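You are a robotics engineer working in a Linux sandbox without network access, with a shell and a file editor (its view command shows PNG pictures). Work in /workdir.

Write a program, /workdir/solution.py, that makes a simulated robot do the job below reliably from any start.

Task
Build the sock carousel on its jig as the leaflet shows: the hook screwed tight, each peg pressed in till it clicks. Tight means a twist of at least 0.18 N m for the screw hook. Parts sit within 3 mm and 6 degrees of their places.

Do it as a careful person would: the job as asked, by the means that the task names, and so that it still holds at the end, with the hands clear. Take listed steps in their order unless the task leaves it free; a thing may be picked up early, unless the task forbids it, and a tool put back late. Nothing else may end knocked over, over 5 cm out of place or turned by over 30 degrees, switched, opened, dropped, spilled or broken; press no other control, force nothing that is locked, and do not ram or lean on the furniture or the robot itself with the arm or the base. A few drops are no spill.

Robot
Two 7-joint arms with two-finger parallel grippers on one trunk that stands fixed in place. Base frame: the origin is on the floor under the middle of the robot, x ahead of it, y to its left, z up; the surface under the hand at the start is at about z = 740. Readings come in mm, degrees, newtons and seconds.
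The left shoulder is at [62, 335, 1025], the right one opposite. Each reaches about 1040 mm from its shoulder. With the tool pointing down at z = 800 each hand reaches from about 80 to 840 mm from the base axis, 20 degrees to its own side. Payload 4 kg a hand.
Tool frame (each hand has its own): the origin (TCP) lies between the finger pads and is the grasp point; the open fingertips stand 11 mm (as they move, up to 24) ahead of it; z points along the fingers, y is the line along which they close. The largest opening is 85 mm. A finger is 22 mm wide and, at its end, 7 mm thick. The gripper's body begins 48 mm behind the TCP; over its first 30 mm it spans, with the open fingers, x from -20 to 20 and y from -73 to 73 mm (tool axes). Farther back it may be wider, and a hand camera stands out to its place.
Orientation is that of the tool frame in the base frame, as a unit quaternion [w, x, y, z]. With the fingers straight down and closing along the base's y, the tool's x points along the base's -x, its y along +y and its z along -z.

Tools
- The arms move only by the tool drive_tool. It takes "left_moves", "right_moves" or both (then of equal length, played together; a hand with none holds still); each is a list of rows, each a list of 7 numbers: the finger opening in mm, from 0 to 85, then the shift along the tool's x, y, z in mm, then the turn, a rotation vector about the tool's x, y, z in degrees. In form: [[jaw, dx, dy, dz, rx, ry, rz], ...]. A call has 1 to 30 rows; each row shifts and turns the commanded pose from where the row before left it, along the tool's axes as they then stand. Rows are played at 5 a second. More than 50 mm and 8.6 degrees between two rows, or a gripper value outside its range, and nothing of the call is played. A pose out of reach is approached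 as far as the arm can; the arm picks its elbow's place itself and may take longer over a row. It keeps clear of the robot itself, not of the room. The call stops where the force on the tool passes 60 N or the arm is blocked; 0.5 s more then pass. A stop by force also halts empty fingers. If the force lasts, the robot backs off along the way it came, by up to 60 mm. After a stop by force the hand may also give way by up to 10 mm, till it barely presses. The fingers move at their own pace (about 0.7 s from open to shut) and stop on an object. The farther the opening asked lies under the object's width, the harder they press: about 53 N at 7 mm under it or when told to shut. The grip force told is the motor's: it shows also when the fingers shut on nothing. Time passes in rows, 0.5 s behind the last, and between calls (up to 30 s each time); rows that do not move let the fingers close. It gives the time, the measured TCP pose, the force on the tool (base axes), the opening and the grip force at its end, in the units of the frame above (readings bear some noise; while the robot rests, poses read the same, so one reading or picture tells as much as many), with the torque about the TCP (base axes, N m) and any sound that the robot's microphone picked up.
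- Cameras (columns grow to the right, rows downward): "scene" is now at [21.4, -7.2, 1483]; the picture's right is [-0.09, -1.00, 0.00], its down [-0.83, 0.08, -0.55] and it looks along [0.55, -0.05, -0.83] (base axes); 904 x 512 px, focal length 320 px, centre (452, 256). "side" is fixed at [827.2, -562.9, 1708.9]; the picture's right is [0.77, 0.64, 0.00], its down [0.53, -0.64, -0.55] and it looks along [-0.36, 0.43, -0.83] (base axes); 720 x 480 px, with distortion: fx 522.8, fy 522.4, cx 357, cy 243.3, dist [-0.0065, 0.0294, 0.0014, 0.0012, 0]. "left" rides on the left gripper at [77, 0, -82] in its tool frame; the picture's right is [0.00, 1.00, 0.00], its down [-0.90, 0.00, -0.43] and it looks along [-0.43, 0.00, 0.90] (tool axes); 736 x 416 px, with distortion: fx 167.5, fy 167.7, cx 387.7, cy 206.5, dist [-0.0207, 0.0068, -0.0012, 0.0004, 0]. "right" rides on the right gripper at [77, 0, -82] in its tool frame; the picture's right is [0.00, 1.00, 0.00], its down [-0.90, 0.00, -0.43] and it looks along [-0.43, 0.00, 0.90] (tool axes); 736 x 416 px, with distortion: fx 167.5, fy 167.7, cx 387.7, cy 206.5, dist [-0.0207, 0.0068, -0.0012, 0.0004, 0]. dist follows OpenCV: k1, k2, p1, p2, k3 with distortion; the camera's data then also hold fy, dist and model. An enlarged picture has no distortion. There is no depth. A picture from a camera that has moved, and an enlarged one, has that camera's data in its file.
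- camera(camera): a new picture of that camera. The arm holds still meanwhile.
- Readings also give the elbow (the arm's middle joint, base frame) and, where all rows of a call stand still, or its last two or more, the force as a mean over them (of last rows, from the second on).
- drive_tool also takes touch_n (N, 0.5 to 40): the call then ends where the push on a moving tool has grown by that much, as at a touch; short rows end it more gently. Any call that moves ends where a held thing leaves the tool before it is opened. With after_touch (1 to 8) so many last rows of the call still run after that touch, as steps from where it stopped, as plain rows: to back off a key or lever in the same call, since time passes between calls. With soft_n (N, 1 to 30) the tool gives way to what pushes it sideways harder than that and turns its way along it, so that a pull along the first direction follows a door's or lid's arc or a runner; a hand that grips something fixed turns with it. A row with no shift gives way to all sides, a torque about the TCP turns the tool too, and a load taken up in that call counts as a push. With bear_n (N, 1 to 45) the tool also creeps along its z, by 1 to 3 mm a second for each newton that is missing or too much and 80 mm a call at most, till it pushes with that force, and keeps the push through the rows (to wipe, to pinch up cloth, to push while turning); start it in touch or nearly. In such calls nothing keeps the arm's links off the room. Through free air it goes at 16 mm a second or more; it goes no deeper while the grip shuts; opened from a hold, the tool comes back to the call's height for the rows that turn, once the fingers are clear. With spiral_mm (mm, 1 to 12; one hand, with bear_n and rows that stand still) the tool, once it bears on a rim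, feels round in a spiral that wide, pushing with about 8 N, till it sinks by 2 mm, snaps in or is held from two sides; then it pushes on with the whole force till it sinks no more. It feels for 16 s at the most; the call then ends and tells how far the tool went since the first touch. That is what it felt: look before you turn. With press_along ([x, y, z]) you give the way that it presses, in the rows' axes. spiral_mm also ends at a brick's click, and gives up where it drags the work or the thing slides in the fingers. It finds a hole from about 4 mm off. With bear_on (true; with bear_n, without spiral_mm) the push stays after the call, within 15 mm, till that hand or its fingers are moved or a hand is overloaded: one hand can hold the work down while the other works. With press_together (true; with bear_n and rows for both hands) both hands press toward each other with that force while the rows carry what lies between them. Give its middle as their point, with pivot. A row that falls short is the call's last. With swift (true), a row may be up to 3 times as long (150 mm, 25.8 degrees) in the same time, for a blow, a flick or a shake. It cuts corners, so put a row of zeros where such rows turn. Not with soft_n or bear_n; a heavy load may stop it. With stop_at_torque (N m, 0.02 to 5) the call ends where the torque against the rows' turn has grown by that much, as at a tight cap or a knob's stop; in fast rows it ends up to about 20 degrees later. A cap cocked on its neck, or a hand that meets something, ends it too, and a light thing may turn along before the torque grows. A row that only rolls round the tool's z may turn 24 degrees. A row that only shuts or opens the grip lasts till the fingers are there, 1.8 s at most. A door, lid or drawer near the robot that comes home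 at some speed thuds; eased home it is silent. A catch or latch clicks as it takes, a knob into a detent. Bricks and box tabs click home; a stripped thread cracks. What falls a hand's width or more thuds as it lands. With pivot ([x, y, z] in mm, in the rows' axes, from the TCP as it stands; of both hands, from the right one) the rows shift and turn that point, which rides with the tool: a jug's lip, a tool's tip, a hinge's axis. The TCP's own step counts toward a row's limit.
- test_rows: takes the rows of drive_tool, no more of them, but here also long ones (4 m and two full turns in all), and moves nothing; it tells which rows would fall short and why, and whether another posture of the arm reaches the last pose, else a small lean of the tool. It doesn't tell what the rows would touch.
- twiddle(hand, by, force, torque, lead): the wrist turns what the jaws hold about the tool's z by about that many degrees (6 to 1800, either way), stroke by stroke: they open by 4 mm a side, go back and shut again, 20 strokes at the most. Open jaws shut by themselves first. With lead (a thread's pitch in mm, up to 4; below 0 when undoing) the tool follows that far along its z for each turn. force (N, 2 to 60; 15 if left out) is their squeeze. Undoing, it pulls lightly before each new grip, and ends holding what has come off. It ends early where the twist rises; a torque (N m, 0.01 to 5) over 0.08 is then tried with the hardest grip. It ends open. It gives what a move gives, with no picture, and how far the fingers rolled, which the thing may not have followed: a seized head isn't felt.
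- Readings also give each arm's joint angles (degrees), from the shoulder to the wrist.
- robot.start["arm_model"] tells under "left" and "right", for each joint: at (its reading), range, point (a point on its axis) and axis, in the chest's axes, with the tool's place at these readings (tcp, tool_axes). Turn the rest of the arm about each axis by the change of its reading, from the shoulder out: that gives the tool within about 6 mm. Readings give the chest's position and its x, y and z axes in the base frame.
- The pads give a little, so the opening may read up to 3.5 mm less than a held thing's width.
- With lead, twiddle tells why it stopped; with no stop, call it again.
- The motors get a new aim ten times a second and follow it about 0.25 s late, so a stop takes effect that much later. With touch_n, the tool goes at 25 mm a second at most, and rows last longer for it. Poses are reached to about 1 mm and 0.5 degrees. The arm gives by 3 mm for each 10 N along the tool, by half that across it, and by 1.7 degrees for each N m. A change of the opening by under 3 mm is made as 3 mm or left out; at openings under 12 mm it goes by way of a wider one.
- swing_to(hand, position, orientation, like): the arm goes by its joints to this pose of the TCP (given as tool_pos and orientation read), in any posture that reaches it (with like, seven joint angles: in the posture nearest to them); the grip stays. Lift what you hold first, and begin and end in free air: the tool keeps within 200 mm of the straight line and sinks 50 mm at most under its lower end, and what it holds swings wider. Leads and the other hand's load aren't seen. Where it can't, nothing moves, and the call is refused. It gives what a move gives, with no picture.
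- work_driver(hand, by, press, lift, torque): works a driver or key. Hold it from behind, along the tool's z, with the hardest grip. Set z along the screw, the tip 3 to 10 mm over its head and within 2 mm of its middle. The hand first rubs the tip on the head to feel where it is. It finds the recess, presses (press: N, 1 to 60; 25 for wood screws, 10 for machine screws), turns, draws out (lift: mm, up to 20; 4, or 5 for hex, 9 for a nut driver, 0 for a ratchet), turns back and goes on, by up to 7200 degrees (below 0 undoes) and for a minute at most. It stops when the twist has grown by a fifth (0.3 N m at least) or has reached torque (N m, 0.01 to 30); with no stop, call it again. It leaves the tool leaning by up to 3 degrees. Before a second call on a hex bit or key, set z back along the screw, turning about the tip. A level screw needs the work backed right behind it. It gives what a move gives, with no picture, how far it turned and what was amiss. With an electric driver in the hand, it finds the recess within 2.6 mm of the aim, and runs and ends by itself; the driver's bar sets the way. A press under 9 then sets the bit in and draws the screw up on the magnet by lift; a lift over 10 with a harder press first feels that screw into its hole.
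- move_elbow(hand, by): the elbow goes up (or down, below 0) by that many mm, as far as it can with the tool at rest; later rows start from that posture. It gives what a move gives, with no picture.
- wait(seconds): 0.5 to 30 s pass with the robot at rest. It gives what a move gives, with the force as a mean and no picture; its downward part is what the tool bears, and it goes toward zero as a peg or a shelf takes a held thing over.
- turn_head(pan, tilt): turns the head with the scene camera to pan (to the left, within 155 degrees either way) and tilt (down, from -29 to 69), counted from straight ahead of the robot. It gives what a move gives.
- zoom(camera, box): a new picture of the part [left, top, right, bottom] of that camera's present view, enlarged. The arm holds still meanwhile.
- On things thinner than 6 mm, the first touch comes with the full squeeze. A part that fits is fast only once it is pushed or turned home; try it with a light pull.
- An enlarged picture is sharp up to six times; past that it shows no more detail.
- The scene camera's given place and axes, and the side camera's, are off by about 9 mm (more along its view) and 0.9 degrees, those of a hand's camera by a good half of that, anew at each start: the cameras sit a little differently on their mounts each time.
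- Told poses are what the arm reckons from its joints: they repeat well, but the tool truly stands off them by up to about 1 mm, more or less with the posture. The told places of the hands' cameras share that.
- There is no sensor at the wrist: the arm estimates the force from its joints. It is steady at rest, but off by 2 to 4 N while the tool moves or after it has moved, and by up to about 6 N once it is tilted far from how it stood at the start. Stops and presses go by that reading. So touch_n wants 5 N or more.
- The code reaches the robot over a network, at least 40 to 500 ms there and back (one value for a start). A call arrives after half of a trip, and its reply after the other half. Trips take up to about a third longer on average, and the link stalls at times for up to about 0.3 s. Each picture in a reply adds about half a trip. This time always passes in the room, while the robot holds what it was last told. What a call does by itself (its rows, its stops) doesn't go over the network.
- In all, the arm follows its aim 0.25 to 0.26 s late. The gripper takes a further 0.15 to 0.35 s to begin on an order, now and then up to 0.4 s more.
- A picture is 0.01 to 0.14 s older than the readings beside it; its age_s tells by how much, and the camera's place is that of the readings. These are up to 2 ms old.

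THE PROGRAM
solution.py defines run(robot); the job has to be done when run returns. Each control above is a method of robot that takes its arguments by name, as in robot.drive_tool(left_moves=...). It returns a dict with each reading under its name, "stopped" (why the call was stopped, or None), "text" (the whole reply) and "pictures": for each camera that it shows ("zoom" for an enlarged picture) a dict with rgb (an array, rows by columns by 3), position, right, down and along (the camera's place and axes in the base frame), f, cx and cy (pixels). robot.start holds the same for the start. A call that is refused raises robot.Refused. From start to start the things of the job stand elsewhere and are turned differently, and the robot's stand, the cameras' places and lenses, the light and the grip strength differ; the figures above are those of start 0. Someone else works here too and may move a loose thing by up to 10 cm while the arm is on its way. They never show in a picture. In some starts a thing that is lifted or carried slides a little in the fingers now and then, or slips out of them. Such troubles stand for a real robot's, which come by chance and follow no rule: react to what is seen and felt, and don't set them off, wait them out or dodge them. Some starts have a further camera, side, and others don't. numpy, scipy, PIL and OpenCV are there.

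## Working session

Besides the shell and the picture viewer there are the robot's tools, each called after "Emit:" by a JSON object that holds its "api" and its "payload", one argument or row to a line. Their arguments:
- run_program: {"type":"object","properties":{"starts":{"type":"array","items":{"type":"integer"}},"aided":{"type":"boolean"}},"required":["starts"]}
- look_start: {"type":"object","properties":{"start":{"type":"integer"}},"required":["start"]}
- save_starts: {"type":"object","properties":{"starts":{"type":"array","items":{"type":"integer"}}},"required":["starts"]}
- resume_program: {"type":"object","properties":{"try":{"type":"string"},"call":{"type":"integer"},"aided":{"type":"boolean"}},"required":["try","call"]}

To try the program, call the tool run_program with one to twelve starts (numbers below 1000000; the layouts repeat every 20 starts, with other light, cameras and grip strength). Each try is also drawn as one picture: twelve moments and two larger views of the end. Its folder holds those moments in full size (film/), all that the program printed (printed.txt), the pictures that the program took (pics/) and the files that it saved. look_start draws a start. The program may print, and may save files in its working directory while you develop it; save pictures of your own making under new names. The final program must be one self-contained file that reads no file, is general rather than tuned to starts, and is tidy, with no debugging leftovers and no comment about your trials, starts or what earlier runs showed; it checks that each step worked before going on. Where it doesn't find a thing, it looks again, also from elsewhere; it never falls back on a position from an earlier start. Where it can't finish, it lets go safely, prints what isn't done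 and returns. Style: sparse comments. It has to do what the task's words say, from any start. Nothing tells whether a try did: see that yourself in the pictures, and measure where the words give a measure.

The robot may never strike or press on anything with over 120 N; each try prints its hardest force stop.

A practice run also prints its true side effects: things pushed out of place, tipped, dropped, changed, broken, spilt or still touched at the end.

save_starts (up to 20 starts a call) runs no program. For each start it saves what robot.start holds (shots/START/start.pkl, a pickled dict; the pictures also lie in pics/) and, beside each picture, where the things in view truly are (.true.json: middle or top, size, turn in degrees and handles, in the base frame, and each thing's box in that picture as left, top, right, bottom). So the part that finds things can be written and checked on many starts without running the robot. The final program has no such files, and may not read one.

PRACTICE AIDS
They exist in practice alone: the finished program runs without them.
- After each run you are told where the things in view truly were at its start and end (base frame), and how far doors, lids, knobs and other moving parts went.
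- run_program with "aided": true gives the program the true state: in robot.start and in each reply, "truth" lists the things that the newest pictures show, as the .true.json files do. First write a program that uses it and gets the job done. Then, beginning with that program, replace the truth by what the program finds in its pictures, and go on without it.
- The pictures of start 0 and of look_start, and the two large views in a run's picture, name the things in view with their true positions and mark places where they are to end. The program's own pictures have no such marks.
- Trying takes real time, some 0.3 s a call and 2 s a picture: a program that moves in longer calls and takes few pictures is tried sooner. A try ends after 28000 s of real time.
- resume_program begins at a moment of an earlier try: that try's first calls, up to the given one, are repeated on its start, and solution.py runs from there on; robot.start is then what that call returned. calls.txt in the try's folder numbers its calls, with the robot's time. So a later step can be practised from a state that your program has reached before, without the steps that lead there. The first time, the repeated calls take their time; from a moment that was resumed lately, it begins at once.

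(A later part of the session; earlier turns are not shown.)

```bash
cd /workdir && grep -v twist runs/032_start12/trace.txt | sed -n '/insert.*red peg/,$p' | grep -v 'sight\|check_held' | cut -c1-170 | tail -90
```

```text
[567] t843.7 insert left red peg#7 
    v120 locate [ 0.37 -1.5   0.  ] rv[ 0.   -0.    0.46] 0.87 x 0.90
    miss [-0.12 -0.48  0.98] F [0.2 0.  3.6] posture [461.  47.  59.]
    v121 inspect [ 0.73 -0.29  0.9 ] rv[-0.19  0.23 -2.91] 0.92 x 0.87
[580] t868.0 grasp 
    pick right red peg [ 390.4 -186.5  838. ] gap 14.0 lean 0 posture [381.  35.  58.]
[591] t884.1 insert right red peg#8 
    v126 locate [-0.09 -0.16  0.  ] rv[-0.    0.    0.89] 0.94 x 0.87
    miss [ 0.77 -0.52  0.63] F [ 1.1 -0.6  3.2] posture [637.  68.  75.]
    v127 inspect [ 0.46 -0.69  1.92] rv[ 1.28 -0.85  1.4 ] 0.98 x 0.78
[601] t899.6 grasp 
    pick right red peg [ 337.1 -128.3  838.2] gap 14.0 lean 0 posture [365.  33.  46.]
[610] t911.0 insert right red peg#10 
    v132 locate [-0.24 -1.19  0.  ] rv[ 0.  -0.   0.4] 0.99 x 0.84
    miss [ 0.03 -0.18  1.38] F [-1.1 -0.8  4.4] posture [609.  64.  92.]
    v133 inspect [0.25 0.14 1.95] rv[ 1.48 -0.64  1.31] 0.99 x 0.73
[620] t925.7 grasp 
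    pick right red peg [343.2 -80.6 835.9] gap 14.0 lean 1 posture [399.  37.  42.]
[629] t936.3 insert right red peg#9 
    v138 locate [-0.49 -1.28  0.  ] rv[-0.   -0.    0.26] 0.98 x 0.89
    miss [-0.33 -0.71  0.62] F [-1.4 -2.9  3.8] posture [529.  53.  -8.]
    v139 inspect [0.4  0.45 0.96] rv[ 1.76 -0.62  1.49] 1.00 x 0.95
[640] t953.5 press 
    v140 locate [ 0.33 -1.42  0.  ] rv[ 0.   -0.    0.43] 0.85 x 0.85
      [653] t970.9 left [476.8 213.7 871.7] F[-3.6, 0.5, 22.4] gap 0 heard snap  None
[656] t974.8 press 
    v141 locate [-0.11 -1.12  0.  ] rv[-0.   -0.    0.38] 0.99 x 0.88
      [675] t998.0 right [349.5 214.4 871.2] F[-1.1, -4.5, 28.6] gap 0 heard snap  None
[678] t1002.3 press 
    v142 locate [ 0.08 -1.    0.  ] rv[ 0.   -0.    0.39] 0.98 x 0.76
      [693] t1021.7 right [475.9  85.8 871.9] F[-1.7, -2.8, 26.8] gap 0 heard snap  None
[696] t1026.0 press 
    v143 locate [-0.34 -1.15  0.  ] rv[ 0.   -0.    0.18] 1.00 x 0.83
      [711] t1042.2 right [348.2  87.3 871.3] F[-0.5, -4.1, 31.5] gap 0 heard snap  None
[714] t1046.5 grasp 
    pick left yellow peg [402.3 -86.7 837. ] gap 14.0 lean 2 posture [558.  55. -43.]
[725] t1063.6 insert left yellow peg#11 
    v148 locate [ 0.15 -1.85  0.  ] rv[ 0.   -0.    0.34] 0.94 x 0.76
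    miss [ 0.08 -0.44  1.03] F [-2.1  0.2  4.3] posture [490.  50.  53.]
    v149 inspect [ 0.32 -0.64  1.57] rv[-1.6   0.28 -1.66] 0.89 x 0.89
[735] t1082.2 grasp 
    pick right yellow peg [ 396.6 -133.4  839.1] gap 14.0 lean 7 posture [431.  45.  44.]
[746] t1097.3 insert right yellow peg#12 
    v154 locate [-0.22 -1.04  0.  ] rv[-0.    0.    0.38] 0.94 x 0.84
    miss [-0.08  0.3   1.06] F [ 0.7 -0.9  4. ] posture [ 642.   67. -103.]
    v155 inspect [-0.09  0.72  1.6 ] rv[ 1.08 -0.82  0.15] 0.95 x 0.82
[758] t1118.4 grasp 
    pick right yellow peg [ 384.3 -234.5  839.4] gap 14.0 lean 0 posture [360.  33.  66.]
[767] t1130.8 insert right yellow peg#14 
    v160 locate [-0.09 -0.16  0.  ] rv[ 0.   -0.    0.83] 0.94 x 0.79
      TRUTH [773] right yellow hanging peg in hand [-0.86  1.21 52.6 ] -> [ 0.13 -0.78 52.6 ] at [514.0, 51.0, 874.0] tilt 0 gap 14.0
    miss [0.05 0.17 1.24] F [-1.1  0.   3.9] posture [613.  65. -83.]
    v161 inspect [0.12 0.36 1.26] rv[ 1.22 -0.31  1.17] 0.81 x 0.67
Trying again: the yellow peg doesn't seem to sit in its place.
[786] t1165.2 survey 
[800] t1180.9 review 
    v166 review [ 0.88 -0.91  1.79] rv[ 0.1   0.11 -1.62] 0.72 x 0.80
    v166 review [ 0.44 -0.98  1.79] rv[0.03 0.16 0.61] 0.68 x 0.64
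    v166 review [ 2.52  1.61 -1.98] rv[-1.64  2.19  2.22] 0.22 x 0.33
    v166 review [0.84 1.18 1.49] rv[-0.14  0.83  1.99] 0.73 x 0.83
real 1441s robot 1203.6 calls 823 views 173
```

```bash
cd /workdir && ls && wc -l src/* && cat work/mk.sh && cat work/dbg2.py
```

```text
bak
pics
runs
shots
solution.py
src
start0
work
  231 src/a_geo.py
  186 src/b_parts.py
  137 src/c_kinds.py
  205 src/d_view.py
  186 src/e_hand.py
  196 src/f_find.py
  141 src/g_plan.py
  706 src/h_job.py
    8 src/y_run.py
 1996 total
#!/bin/bash
cd /workdir; cat src/[a-y]_*.py "$@" > solution.py; python -c "compile(open('solution.py').read(),'s','exec')"; wc -l solution.py


# ======== development only
import pickle, time, traceback, os
np.set_printoptions(precision=2, suppress=True, linewidth=200)
VIEWS, FITS, STUDIES, TRUTH, JOB, LAST, REL, STATES = [], [], [], [], [], {}, {}, {}
def ps(T): return f"{T[:3,3]} rv{rotvec(T)}"
def dump(): pickle.dump(dict(views=VIEWS, fits=FITS, truth=TRUTH, states=STATES, studies=STUDIES), open('log2.pkl', 'wb'))
NCALL = [0]
_out = open('trace.txt', 'w'); _print = print
def print(*a):
    _print(*a, file=_out, flush=True)
    if not str(a[0]).startswith((' ', '[')): _print(f'[{NCALL[0]}]', *a)
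NAMES = {'hub': 'carousel hub', 'arm': 'carousel arm', 'cover': 'hub cover', 'hook': 'screw hook', 'red peg': 'red', 'yellow peg': 'yellow'}
def _kn(k): return next(n for n in KINDS if KINDS[n] is k)
def _sh(s): return (s.solids, s.corners)
def _wrap():
    global fit, stray_pose, traces, sits
    z0, d0, f0, s0, tr0, si0 = Hand.zoom, Hand.drive, fit, stray_pose, traces, sits
    def zoom(self, middle, share):
        v = z0(self, middle, share); v.n = len(VIEWS)
        VIEWS.append(dict(png=cv2.imencode('.jpg', v.rgb, [1, 97])[1], f=v.f, centre=v.centre, told=v.told, pose=v.pose, solids=v.mask.solids, corners=v.mask.corners, side=self.side, gap=self.gap, call=NCALL[0], truth=LAST.get('truth')))
        return v
    def drive(self, rows, **o):
        r = d0(self, rows, **o)
        st = str(r['stopped'])
        if r['stopped'] or r.get('heard') or 'out of reach' in r['text']:
            st = 'touch' if 'changed by as much' in st else 'torque' if 'torque grew' in st else st[:150]
            print(f"      [{NCALL[0]}] t{r['t']} {self.side} {self.pose[:3,3]} F{self.read('force')} gap {self.gap} heard {r.get('heard')} {'OUT OF REACH' if 'out of reach' in r['text'] else ''} {st}")
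        return r
    def fit2(views, shape, T, spread=FLAT, reaches=FINE):
        T2, s = f0(views, shape, T, spread, reaches)
        who = [f.name for f in traceback.extract_stack()[-7:-1]]
        v = views[0]
        if not {'lying', 'refine', 'stray_pose'} & set(who):
            _, p, _ = v.visible(shape, T2)
            who = [w for w in who if w not in ('match', 'best_lie', 'sits', 'sits2', '<listcomp>', '<genexpr>')][-1]
            FITS.append(dict(view=v.n, who=who, T0=T, T=T2, share=s, px=v.project(apply(T2, p)).astype(np.float32)))
            e = sum(w.explained(shape, T2) for w in views)
            print(f"    v{v.n} {who} {ps(inv(T) @ T2)} {s:.2f} x {e[0] / (e[1] + 1e-6):.2f}")
        return T2, s
    def stray(views, kind, spot, alike):
        t = time.time(); r = s0(views, kind, spot, alike)
        STUDIES.append(dict(what='stray', views=[(v.n, _sh(v.mask)) for v in views], kind=_kn(kind), spot=spot, alike=_sh(alike), r=r))
        tru = [(x['centre'], x['tilt']) for v in views for x in VIEWS[v.n]['truth'] or [] if x['name'].startswith(NAMES[kind.name])]
        tru = min(tru, key=lambda x: np.linalg.norm(spot - x[0]), default=None)
        print(f"  study#{len(STUDIES) - 1} {kind.name} v{views[0].n}.. spot {spot.round()} score {r[0]:.2f}", r[1] is not None and f"mid {apply(r[1], (kind.shape.cloud.min(0) + kind.shape.cloud.max(0)) / 2)} tilt {tilt(r[1]):.0f}", 'true', tru, f'{time.time() - t:.0f}s')
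        return r
    def traces2(views, colour, alike):
        r = tr0(views, colour, alike)
        STUDIES.append(dict(what='traces', views=[(v.n, _sh(v.mask)) for v in views], colour=colour, alike=_sh(alike), r=r))
        print(f"  traces#{len(STUDIES) - 1} {colour}", [x.round().tolist() for x in r])
        return r
    Hand.zoom, Hand.drive, fit, stray_pose, traces = zoom, drive, fit2, stray, traces2
    def traced(cls, name, after=None):
        f = getattr(cls, name)
        def g(self, *a, **k):
            tag = ' '.join(x.side if isinstance(x, Hand) else x.kind.name + (f'#{self.seats.index(x)}' if isinstance(x, Seat) else '') if hasattr(x, 'kind') else '' for x in a)
            print(f"[{NCALL[0]}] t{LAST.get('t')} {name} {tag}")
            r = f(self, *a, **k)
            if after: after(self, r, *a)
            return r
        setattr(cls, name, g)
    traced(Bench, 'survey', lambda j, r: print('   ', [(p.kind.name, *p.pose[:3, 3].round().astype(int).tolist(), round(tilt(p.pose))) for p in j.loose if p.lie or tilt(p.pose) > 5 or p.kind.shape is not PEG], ''.join(p.kind.name[0] for p in j.loose if p.kind.shape is PEG), 'missing', [k.name for k in j.missing()]))
    traced(Bench, 'review', lambda j, r: print('   ', ''.join('.fD'[s.filled + s.done] for s in j.seats)))
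    traced(Bench, 'calibrate', lambda j, r, h: print('   mount', ps(h.mount), 'jig', ps(inv(j.jig) @ h.jig)))
    traced(Carrier, 'grasp', lambda j, h, *a: print('    pick', h.side, h.part.kind.name, h.pose[:3, 3], 'gap', h.read('finger_gap'), 'lean', round(tilt(h.pose @ FLIP)), 'posture', np.round(h.posture(h.pose))))
    traced(Builder, 'insert', lambda j, r, h, *a: print('    miss', (h.pose - r @ h.hold.pose @ h.bias)[:3, 3], 'F', h.force, 'posture', np.round(h.posture(h.pose))))
    for n in ('pass_on', 'set_down'): traced(Carrier, n)
    traced(Builder, 'screw'); traced(Builder, 'press')
    sw = Hand.swing
    def swing(self, T, j):
        a = self.read('joint angles'); sw(self, T, j); print('  swing', self.side, a, '->', self.read('joint angles'), self.reply['stopped'])
    Hand.swing = swing
    t0 = Builder.twist
    def twist(self, hand, angle, *a, **k):
        r = t0(self, hand, angle, *a, **k)
        if angle > 0: print(f"      twist {angle:.0f} {hand.pose[:3,3]} F{hand.force} Tz {hand.read('torque')[2]} j7 {hand.read('joint angles')[6]} gap {hand.read('finger_gap')} elbow {hand.read('elbow')}")
        return r
    Builder.twist = twist
_wrap()
def tpose(r, side):
    w, x, y, z = r[side + '_orientation']; T = shift(*r[side + '_tool_pos']); T[:3, :3] = Rotation.from_quat([x, y, z, w]).as_matrix(); return T
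def watch(r, name):
    TRUTH.append(dict(call=NCALL[0], t=r.get('t'), left=tpose(r, 'left'), right=tpose(r, 'right'), gaps=(r['left_finger_gap'], r['right_finger_gap']), truth=r['truth']))
    for h in JOB[0].hands:
        if not h.part: REL.pop(h.side, None); continue
        T = tpose(r, h.side)
        c = [t for t in r['truth'] if t['name'].startswith(NAMES[h.part.kind.name])]
        if not c: continue
        e = apply(T @ inv(h.hold.pose), (h.part.kind.shape.cloud.min(0) + h.part.kind.shape.cloud.max(0)) / 2)
        t = min(c, key=lambda t: np.linalg.norm(e - t['centre'])); q = apply(inv(T), t['centre'])
        if h.side in REL and np.linalg.norm(q - REL[h.side]) > 2.2: print(f"      TRUTH [{NCALL[0]}] {h.side} {t['name']} in hand {REL[h.side]} -> {q} at {t['centre']} tilt {t['tilt']} gap {r[h.side + '_finger_gap']}"); REL[h.side] = q
        REL.setdefault(h.side, q)
def _pp(p): return p and (_kn(p.kind), p.pose, p.kind.lies.index(p.lie) if p.lie else None)
def state(j):
    return pickle.loads(pickle.dumps(dict(jig=j.jig, rest=j.rest, leaflet=j.leaflet, seats=[(s.filled, s.done, s.place) for s in j.seats], loose=[_pp(p) for p in j.loose], doubted=j.doubted,
        hands=[dict(mount=h.mount, bias=h.bias, jig=h.jig, jaw=h.jaw, part=_pp(h.part), hold=h.part and (h.hold.pose, h.hold.width), lens={k: h.lens[k] for k in ('f', 'cx', 'cy')}) for h in j.hands])))
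for _n in ('advance', 'withdraw'):
    def _w(f):
        def g(self, *a): STATES[NCALL[0]] = state(self); return f(self, *a)
        return g
    setattr(Builder, _n, _w(getattr(Builder, _n)))
_init = Bench.__init__
def _i(self, robot): _init(self, robot); JOB.append(self)
Bench.__init__ = _i
class Spy:
    def __init__(self, robot): self._r = robot; self.start = robot.start; self.Refused = robot.Refused
    def __getattr__(self, name):
        f = getattr(self._r, name)
        def g(**k):
            NCALL[0] += 1; r = f(**k)
            LAST.update({x: r[x] for x in ('t', 'truth') if x in r})
            if 'truth' in r and 'left_tool_pos' in r and JOB: watch(r, name)
            if name == 'test_rows' and 'would fall short' in r['text']: print('      TEST', r['text'][:260].replace('\n', ' '))
            return r
        return g
_run = run
def run(robot):
    t = time.time()
    try: _run(Spy(robot))
    finally: dump(); print(f'real {time.time() - t:.0f}s robot {LAST.get("t")} calls {NCALL[0]} views {len(VIEWS)}')
```

```bash
cd /workdir && cat src/a_geo.py src/b_parts.py src/c_kinds.py
```

```text
"""Builds the sock carousel: hub, four arms, cover, hook, red pegs, yellow pegs.

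Lengths are mm, angles degrees. A pose is a 4x4 matrix in the base frame.
"""
from copy import copy
from functools import cache, cached_property, partial
from itertools import islice, product

import cv2
import numpy as np
from scipy import ndimage
from scipy.optimize import linear_sum_assignment
from scipy.spatial.transform import Rotation

TABLE = 740.0


# ---------------------------------------------------------------- poses

def shift(x=0.0, y=0.0, z=0.0):
    T = np.eye(4)
    T[:3, 3] = x, y, z
    return T


def turn(x=0.0, y=0.0, z=0.0):
    T = np.eye(4)
    T[:3, :3] = Rotation.from_rotvec([x, y, z], degrees=True).as_matrix()
    return T


def nudge(v):
    return shift(*v[:3]) @ turn(*v[3:])


def inv(T):
    return np.linalg.inv(T)


def apply(T, P):
    return np.asarray(P, float) @ T[:3, :3].T + T[:3, 3]


def rotvec(T):
    return Rotation.from_matrix(T[:3, :3]).as_rotvec(degrees=True)


def heading(T):
    return np.degrees(np.arctan2(T[1, 0], T[0, 0]))


def tilt(T):
    return np.degrees(np.arccos(np.clip(T[2, 2], -1, 1)))


def wrap(a, period=360.0):
    return (a + period / 2) % period - period / 2


def ramp(value, low, high):
    return np.clip((value - low) / (high - low), 0, 1)


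def unit(v):
    return v / np.maximum(np.linalg.norm(v, axis=-1, keepdims=True), 1e-9)


def apart(A, B):
    return np.linalg.norm(A[:3, 3] - B[:3, 3]), np.linalg.norm(rotvec(inv(A) @ B))


FLIP = turn(y=180)


def downward(x, y, z, yaw=0.0):
    """A tool pose with the fingers down and the camera looking toward `yaw`."""
    return shift(x, y, z) @ turn(z=yaw) @ FLIP


def between(A, B, extra=0.0):
    """Tool poses from A to B, one row apart, turning `extra` degrees more than the shortest way."""
    ends = []
    for T in (A, B):
        lean = unit(np.cross([0, 0, -1], T[:3, 2])) * tilt(T @ FLIP)
        ends.append(np.r_[T[:3, 3], lean, heading(turn(*-lean) @ T @ FLIP)])
    way = ends[1] - ends[0]
    way[6] = wrap(way[6]) + extra
    n = int(max(np.linalg.norm(way[:3]) / 42, np.linalg.norm(way[3:]) / 7.8) + 0.99)
    steps = [ends[0] + way * k / n for k in range(1, n + 1)]
    return [nudge(v[:6]) @ turn(z=v[6]) @ FLIP for v in steps]


# ---------------------------------------------------------------- shapes

class Shape:
    """Edges to be seen, tubes whose outline is seen, and convex solids that hide things.

    `detail` is the share of the real thing's edges that the shape holds.
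    """

    def __init__(self, step=1.5, detail=0.85):
        self.step, self.detail = step, detail
        self.points, self.tangents = np.zeros((0, 3)), np.zeros((0, 3))
        self.cores, self.axes, self.radii = np.zeros((0, 3)), np.zeros((0, 3)), np.zeros(0)
        self.solids, self.corners = [], []

    def _along(self, a, b):
        a, b = np.array(a, float), np.array(b, float)
        n = int(np.linalg.norm(b - a) / self.step + 0.37) + 1
        return a + np.outer((np.arange(n) + 1) / (n + 1), b - a), np.tile(unit(b - a), (n, 1))

    def _edge(self, points, tangents):
        self.points = np.vstack([self.points, points])
        self.tangents = np.vstack([self.tangents, tangents])

    def line(self, a, b):
        self._edge(*self._along(a, b))

    def rectangle(self, x0, x1, y0, y1, z):
        corners = [(x0, y0, z), (x1, y0, z), (x1, y1, z), (x0, y1, z)]
        for k in range(4):
            self.line(corners[k - 1], corners[k])

    def arc(self, x, y, z, r, start=0.0, end=360.0):
        n = max(8, int(np.radians(end - start) * r / self.step + 0.37))
        a = np.radians(start + (end - start) * (np.arange(n) + 0.5) / n)
        c, s = np.cos(a), np.sin(a)
        self._edge(np.c_[x + r * c, y + r * s, z + 0 * a], np.c_[-s, c, 0 * a])

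    def tube(self, a, b, r):
        cores, axes = self._along(a, b)
        self.cores = np.vstack([self.cores, cores])
        self.axes = np.vstack([self.axes, axes])
        self.radii = np.r_[self.radii, np.full(len(cores), r)]

    def prism(self, outline, z0, z1):
        a = np.array(outline, float)
        e = np.roll(a, -1, 0) - a
        n = unit(np.c_[e[:, 1], -e[:, 0], 0 * e[:, 0]])
        sides = np.c_[n, -(n[:, :2] * a).sum(1)]
        self.solids.append(np.vstack([sides, [0, 0, 1, -z1], [0, 0, -1, z0]]))
        self.corners.append(np.array([(x, y, z) for x, y in outline for z in (z0, z1)], float))

    def block(self, x0, x1, y0, y1, z0, z1):
        self.prism([(x0, y0), (x1, y0), (x1, y1), (x0, y1)], z0, z1)

    def drum(self, x, y, r, z0, z1, sides=16):
        a = np.arange(sides) * 2 * np.pi / sides
        self.prism(np.c_[x + r * np.cos(a), y + r * np.sin(a)], z0, z1)

    def box(self, x0, x1, y0, y1, z0, z1, foot=True):
        self.block(x0, x1, y0, y1, z0, z1)
        self.rectangle(x0, x1, y0, y1, z1)
        if foot:
            self.rectangle(x0, x1, y0, y1, z0)
        for x in (x0, x1):
            for y in (y0, y1):
                self.line((x, y, z0), (x, y, z1))

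    def cylinder(self, x, y, r, z0, z1, foot=True):
        self.drum(x, y, r, z0, z1, 24 if r > 10 else 8)
        self.arc(x, y, z1, r)
        if foot:
            self.arc(x, y, z0, r)
        self.tube((x, y, z0), (x, y, z1), r)

    def add(self, other, T=np.eye(4), edges=True):
        if edges:
            self._edge(apply(T, other.points), other.tangents @ T[:3, :3].T)
            self.cores = np.vstack([self.cores, apply(T, other.cores)])
            self.axes = np.vstack([self.axes, other.axes @ T[:3, :3].T])
            self.radii = np.r_[self.radii, other.radii]
        back = inv(T)
        self.solids += [planes @ back for planes in other.solids]
        self.corners += [apply(T, corners) for corners in other.corners]
        return self

    def moved(self, T):
        return Shape(detail=self.detail).add(self, T)

    def edges(self, eye):
        ray = eye - self.cores
        ray -= self.axes * (ray * self.axes).sum(1, keepdims=True)
        sine = (self.radii / np.maximum(np.linalg.norm(ray, axis=1), self.radii + 0.1))[:, None]
        ray = unit(ray)
        side = np.cross(self.axes, ray) * np.sqrt(1 - sine ** 2)
        r = self.radii[:, None]
        rims = [self.cores + r * (ray * sine + s * side) for s in (1, -1)]
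        return np.vstack([self.points, *rims]), np.vstack([self.tangents, self.axes, self.axes])

    def depth(self, eye, rays, margin=0.0):
        """How far each ray, of unit length, goes before it meets a solid."""
        first = np.full(len(rays), np.inf)
        for planes, corners in zip(self.solids, self.corners):
            cone = unit(corners - eye)
            axis = unit(cone.sum(0))
            width = (cone @ axis).min()
            near = np.flatnonzero(rays @ axis > (width - 0.002 if width > 0 else -1))
            if len(near):
                rate = rays[near] @ planes[:, :3].T
                t = (margin - planes[:, :3] @ eye - planes[:, 3]) / np.where(np.abs(rate) < 1e-9, 1e-9, rate)
                enter = np.where(rate < 0, t, 0).max(1)
                enter[enter >= np.where(rate >= 0, t, np.inf).min(1)] = np.inf
                first[near] = np.minimum(first[near], enter)
        return first

    def hides(self, eye, points, margin=-0.3):
        return self.depth(eye, unit(points - eye), margin) < np.linalg.norm(points - eye, axis=1)

    def outline(self, project, size):
        """The solids as a mask, given a projection of points to pixels."""
        mask = np.zeros(size[::-1], np.uint8)
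        for corners in self.corners:
            pixels = np.clip(project(corners), -4000, 4000)
            cv2.fillConvexPoly(mask, cv2.convexHull(np.round(pixels * 8).astype(np.int32)), 1, cv2.LINE_8, 3)
        return mask

    def clearance(self, points, most=40.0):
        """About how far each point stands off the solids."""
        gaps = np.full(len(points), most)
        low, high = points.min(0) - most, points.max(0) + most
        for planes, corners in zip(self.solids, self.corners):
            if (corners.max(0) > low).all() and (corners.min(0) < high).all():
                gaps = np.minimum(gaps, (planes[:, :3] @ points.T + planes[:, 3:]).max(0))
        return gaps

    @cached_property
    def cloud(self):
        return np.vstack([*self.corners, self.points[::8]])


# ---------------------------------------------------------------- the kit and the gripper

def jig_shape():
    """Origin on the table under the key, x toward one of the forks."""
    s = Shape(3).add(board_shape(), turn(z=45))
    post, fork, screw = Shape(1.5), Shape(2), Shape()
    post.cylinder(0, 0, 22, 12, 69.6)
    post.block(-8, 8, -8, 8, 70, 76)
    post.rectangle(-8, 8, -8, 8, 69.8)
    post.rectangle(-7, 7, -7, 7, 77)
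    fork.block(109.6, 123.2, -17.9, 17.9, 12, 82)
    fork.rectangle(109.6, 123.2, -17.9, 17.9, 12)
    for x in (109.6, 123.2):
        fork.line((x, -11, 82.1), (x, 11, 82.1))
    for side in (1, -1):
        y0, y1 = sorted((14 * side, 17.9 * side))
        fork.block(109.6, 123.2, y0, y1, 82, 89.6)
        fork.rectangle(109.6, 123.2, y0, y1, 89.6)
        for x in (109.6, 123.2):
            fork.line((x, 17.9 * side, 12), (x, 17.9 * side, 89.6))
    screw.arc(100.3, 0, 12.5, 4.5)
    for k in range(4):
        s.add(fork, turn(z=90 * k)).add(screw, turn(z=90 * k + 45))
    return s.add(post)


def board_shape():
    s = Shape(3)
    s.box(-119.8, 119.8, -119.8, 119.8, 0, 12, foot=False)
    return s


def hub_shape():
    s, quarter = Shape(1.2), Shape(1.2)
    s.cylinder(0, 0, 29.1, -2, 10, foot=False)
    s.arc(0, 0, 0, 29.1)
    s.box(-9.7, 9.7, -9.7, 9.7, 10, 21.5)
    s.drum(0, 0, 4, 21.5, 44.4, 8)
    s.tube((0, 0, 21.5), (0, 0, 44.4), 4)
    s.arc(0, 0, 45.3, 3)
    corners = [(10.9, 10.9), (26.8, 10.9), (10.9, 26.8)]
    quarter.prism([*corners[:2], (20.4, 20.4), corners[2]], 10, 21.4)
    for z in (10, 21.4):
        for end in corners[1:]:
            quarter.line((*corners[0], z), (*end, z))
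    for corner in corners:
        quarter.line((*corner, 10), (*corner, 21.4))
    quarter.arc(0, 0, 21.4, 28.9, 22, 68)
    quarter.drum(20.1, 0, 2.7, 10, 17.8, 8)
    quarter.tube((20.1, 0, 10), (20.1, 0, 17.8), 2.75)
    quarter.arc(20.1, 0, 18.8, 2.2)
    for k in range(4):
        s.add(quarter, turn(z=90 * k))
    return Shape().add(s, shift(z=2))


def arm_shape():
    """Origin under the middle, x from the pin hole toward the tip."""
    s = Shape(1.5)
    s.box(-74.9, 74.9, -9.9, 9.9, 0, 12)
    s.rectangle(-52.2, -16, -2.05, 2.05, 12)
    for z in (0, 12):
        s.arc(-66, 0, z, 3.17)
        for x in SLOTS.values():
            s.rectangle(x - 10.5, x + 10.5, -5.2, 5.2, z)
    return s


def cover_shape():
    s = Shape(1.5)
    s.cylinder(0, 0, 29, 0, 10)
    s.arc(0, 0, 0, 4.5)
    s.arc(0, 0, 10, 4.5)
    return s


def hook_shape():
    """Origin under the nut, the ring in the x-z plane."""
    s = Shape(1.2, 0.35)
    s.cylinder(0, 0, 14.2, 0, 17.5)
    s.drum(0, 0, 12, 17.5, 19.2)
    s.arc(0, 0, 19.2, 12.1)
    s.drum(0, 0, 2.5, 19, 34, 6)
    path = [(0, 0, 20.5), (0, 0, 34)]
    path += [(20.3 * np.cos(a), 0, 58 + 20.3 * np.sin(a)) for a in np.radians(np.linspace(-44, 188, 14))]
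    for a, b in zip(path, path[1:]):
        s.tube(a, b, 3.3)
    for x, _, z in path[1:]:
        s.block(x - 2.2, x + 2.2, -2.2, 2.2, z - 2.2, z + 2.2)
    return s


def peg_head_shape():
    """Origin under the head, x along it; its edges are rounded."""
    s, r = Shape(1.0, 0.5), 1.8
    x, y, z0, z1 = 14 - r, 7 - r, r, 14 - r
    s.block(-14, 14, -y, y, z0, z1)
    s.block(-x, x, -7, 7, z0, z1)
    s.block(-x, x, -y, y, 0, 14)
    s.block(-13.3, 13.3, -6.3, 6.3, 0.7, 13.3)
    for a in (1, -1):
        for z in (z0, z1):
            s.tube((-x, a * y, z), (x, a * y, z), r)
            s.tube((a * x, -y, z), (a * x, y, z), r)
        for b in (1, -1):
            s.tube((a * x, b * y, z0), (a * x, b * y, z1), r)
    return s


def peg_shape():
    s = peg_head_shape()
    s.block(-9.4, 9.4, -4.4, 4.4, -12, 0)
    outline = [(9.7, -14), (5.3, -52), (3.8, -59.6)]
    legs = Shape()
    legs.prism([(-9.7, -14), (-3.8, -59.6), (3.8, -59.6), (9.7, -14)], -4.4, 4.4)
    s.add(legs, turn(x=90))
    s.rectangle(-3.8, 3.8, -4.4, 4.4, -59.6)
    for a in (1, -1):
        for y in (4.4, -4.4):
            s.line((9.4 * a, y, 0), (9.4 * a, y, -12))
            for (x0, z0), (x1, z1) in zip(outline, outline[1:]):
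                s.line((a * x0, y, z0), (a * x1, y, z1))
    return s


def rest_shape():
    s = Shape(3)
    s.block(-110, 110, -55, 55, 0, 70)
    s.rectangle(-110, 110, -55, 55, 70)
    return s


def leaflet_shape():
    """Origin on the table in the middle of the front edge, x toward the back."""
    s, side = Shape(5), Shape()
    side.prism([(0, 0), (195, 0), (124, 266)], -210, 210)
    s.line((0, -210, 0), (0, 210, 0))
    for y in (-210, 210):
        s.line((0, y, 0), (124, y, 266))
    return s.add(side, turn(x=90))


def finger_reach(gap):
    """How far the fingertips stand ahead of the TCP."""
    return min(24.2, -32.4 + np.sqrt(57.15 ** 2 - (gap / 2 - 5.3) ** 2))


def gripper_boxes(gap):
    """The two pads first, then the knuckles, the body, the camera and the wrist."""
    tip, y = finger_reach(gap), gap / 2
    finger = [(-11, 11, y, y + 9, tip - 37, tip), (-19, 19, y - 2, y + 22, tip - 58, tip - 37),
              (-19, 19, 0, y / 2 + 47, -62, tip - 58)]
    boxes = [(x0, x1, *sorted((side * y0, side * y1)), z0, z1)
             for x0, x1, y0, y1, z0, z1 in finger for side in (1, -1)]
    return boxes + [(-20, 20, -65 - y / 4, 65 + y / 4, -95, -54), (64, 100, -15, 15, -118, -80),
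                    (-55, 38, -38, 38, -125, -82), (-45, 80, -46, 46, -168, -125), (-45, 45, -45, 45, -310, -168)]


@cache
def gripper_shape(gap, camera=True):
    s = Shape()
    for box in gripper_boxes(gap)[:None if camera else 7]:
        s.block(*box)
    return s


@cache
def gripper_cloud(gap):
    """Points on the gripper, and the room that each needs."""
    points, needs = [], []
    for k, box in enumerate(gripper_boxes(gap)):
        low, high = np.reshape(box, (3, 2)).T
        step = 7 if k < 2 else 13 if k < 8 else 24
        grid = np.stack(np.meshgrid(*[np.linspace(a, b, int((b - a) / step) + 2) for a, b in zip(low, high)]), -1)
        points.append(grid[((grid == low) | (grid == high)).any(-1)])
        needs.append(np.full(len(points[-1]), 1.5 if k < 2 else 4.0 if k < 6 else 7.0))
    return np.vstack(points), np.concatenate(needs)


SLOTS = {"red": 4.2, "yellow": 56.1}
JIG, HUB, ARM, COVER, HOOK = jig_shape(), hub_shape(), arm_shape(), cover_shape(), hook_shape()
HEAD, PEG, REST, LEAFLET = peg_head_shape(), peg_shape(), rest_shape(), leaflet_shape()
HOLES = [shift(x, y, 70) for x in (-75, -25, 25, 75) for y in (-30, 30)]
CAMERA = shift(77, 0, -82) @ turn(z=90) @ turn(x=-25.55)


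# ---------------------------------------------------------------- kinds of parts and their seats

class Lie:
    """A usual way for a part to lie on the table.

    `height` is that of its upper side, `yaws` are the turns that give outlines of their own, and
    `twins` the further turns that only its marks tell apart.
    """

    def __init__(self, shape, pose, height, yaws=range(0, 360, 10), twins=(0,)):
        self.shape, self.pose = shape.moved(pose), pose
        self.height, self.yaws, self.twins = height, yaws, twins


class Grip:
    """The tool's pose in the part's frame."""

    def __init__(self, pose, width, cost=0.0):
        self.pose, self.width, self.cost = pose, width, cost


def pinches(tips, width, yaws=(0, 180), leans=(0, 9, -9, 17, -17, 25, -25), cost=0.0, lie=np.eye(4)):
    """Grips from above with the fingertips at `tips`, leaning about the line along which they close."""
    return [Grip(inv(lie) @ shift(*tips) @ shift(z=11 * abs(np.sin(np.radians(lean)))) @ turn(z=yaw) @ turn(y=lean)
                 @ downward(0, 0, finger_reach(width)), width, cost) for yaw in yaws for lean in leans]


def diameters(z, width, cost=0.0):
    return [((0, 0, z), turn(z=a)[:3, 0], width, cost) for a in range(0, 180, 15)]


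class Kind:
    """A kind of part.

    `handles` are (point, closing line, width, cost) for gripping it however it lies. It fits its seat
    at the `turns`, enters it `entry` higher up, and is in once it stands less than `slack` too high.
    """

    def __init__(self, name, shape, colour, lies, grips, handles, turns, entry, slack):
        self.name, self.shape, self.colour = name, shape, colour
        self.lies, self.grips, self.handles = lies, grips, handles
        self.turns, self.entry, self.slack = turns, entry, slack


def hub_kind():
    lies = [Lie(HUB, np.eye(4), 16, (0,), (0, 22, 45, 67))]
    grips = pinches((0, 0, 3), 58, range(45, 360, 90))
    grips += pinches((0, 0, 3), 58, [a for a in range(0, 360, 15) if a % 90 != 45], cost=0.5)
    return Kind("hub", HUB, "white", lies, grips, diameters(6, 58) + diameters(38, 8, 1), range(0, 360, 90), 8, 4)


def arm_kind():
    lies = [Lie(ARM, np.eye(4), 12, range(0, 180, 4), (0, 180)),
            Lie(ARM, shift(z=12) @ turn(x=180), 12, (), (0, 180))]
    grips = [grip for x, cost in ((-8, 0), (7, 0.3), (-26, 0.6)) for grip in pinches((x, 0, 2.5), 20, cost=cost)]
    handles = [((x, 0, 6), line, width, abs(x) / 40) for x in (-55, -26, 0, 30, 60)
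               for line, width in (((0, 1, 0), 20), ((0, 0, 1), 12))]
    return Kind("arm", ARM, "teal", lies, grips, handles, (0,), 12, 3.5)


def cover_kind():
    lies = [Lie(COVER, np.eye(4), 10, (0,))]
    handles = diameters(5, 58) + [(apply(turn(z=a), (20, 0, 5)), (0, 0, 1), 10, 1) for a in range(0, 360, 45)]
    return Kind("cover", COVER, "white", lies, pinches((0, 0, 2), 58, range(0, 360, 20)), handles,
                range(0, 360, 40), 24, 4)


def hook_kind():
    lies = [Lie(HOOK, shift(-35, 0, 14.4) @ turn(y=96) @ turn(z=roll), 12) for roll in (73, -73)]
    grips = list(RING_GRIPS)
    for lie in lies:
        grips += pinches((-26, 0, 3.5), 28, lie=lie.pose)
    for roll in range(3, 360, 10):
        grips += pinches((9.6, 0, 4.5), 19, (90, 270), (0,), 1.0, turn(y=90) @ turn(z=roll))
    handles = diameters(9, 28) + [((0, 0, 9.6), (0, 0, 1), 19, 2), ((0, 0, 76), (0, 1, 0), 7, 2)]
    return Kind("hook", HOOK, "teal", lies, grips, handles, range(0, 360, 20), 14, 3)


def peg_kind(colour):
    handles = [((0, 0, -17), (1, 0, 0), 19, 0), ((0, 0, -24), (0, 1, 0), 9, 0.5),
               ((0, 0, 7), (0, 1, 0), 14, 1), ((0, 0, 7), (1, 0, 0), 28, 1)]
    return Kind(colour + " peg", PEG, colour, [], pinches((0, 0, 3), 14), handles, (0, 180), 61, 12)


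RING_GRIPS = pinches((0, 0, 41), 7, leans=(0,))
THUMBS = [grip for yaw in range(0, 360, 90) for lean in (0, 9, -9, 17, -17)
          for grip in pinches((-6 * np.sign(lean), 0, 14.9), 0, (0,), (lean,), yaw % 180 / 300, turn(z=yaw))]
KINDS = {"hub": hub_kind(), "arm": arm_kind(), "cover": cover_kind(), "hook": hook_kind(),
         "red": peg_kind("red"), "yellow": peg_kind("yellow")}


class Part:
    """A part that isn't built in; `lie` is None unless it lies on the table in a usual way."""

    def __init__(self, kind, pose, lie=None):
        self.kind, self.pose, self.lie = kind, pose, lie

    @property
    def middle(self):
        return apply(self.pose, self.kind.shape.cloud.mean(0))

    def grips(self):
        grips = list(self.kind.grips)
        if tilt(self.pose) < 6 or (self.lie and self.lie.yaws):
            return grips
        up = self.pose[2, :3]
        for point, line, width, cost in self.kind.handles:
            if abs(up @ line) < 0.55:
                across = unit(np.cross(line, up))
                frame = shift(*point)
                frame[:3, :3] = np.c_[across, line, np.cross(across, line)]
                grips += [grip for grip in pinches((0, 0, -3.5), width, cost=cost, lie=inv(frame))
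                          if self.kind.shape.clearance(apply(grip.pose, gripper_cloud(width + 8)[0])).min() > 0]
        return grips


class Seat:
    """A place in the carousel, in the jig's frame, and the seat whose part carries it."""

    def __init__(self, kind, place, base=None):
        self.kind, self.place, self.base = KINDS[kind], place, base
        self.filled = self.done = False
        self.forced = False     # pushed with full force before, with no click: it had clicked already

    def fill(self, filled):
        """A peg isn't done before it has clicked."""
        self.filled, self.done = bool(filled), bool(filled) and self.kind.shape is not PEG


def carousel():
    hub = Seat("hub", shift(z=69.8))
    arms = [Seat("arm", turn(z=90 * k) @ shift(86.1, 0, 82.4), hub) for k in range(4)]
    cover = Seat("cover", shift(z=94.6), hub)
    pegs = [Seat(colour, arm.place @ shift(x, 0, 12), arm) for colour, x in SLOTS.items() for arm in arms]
    return [hub, *arms, cover, Seat("hook", shift(z=104.6), cover), *pegs]
```

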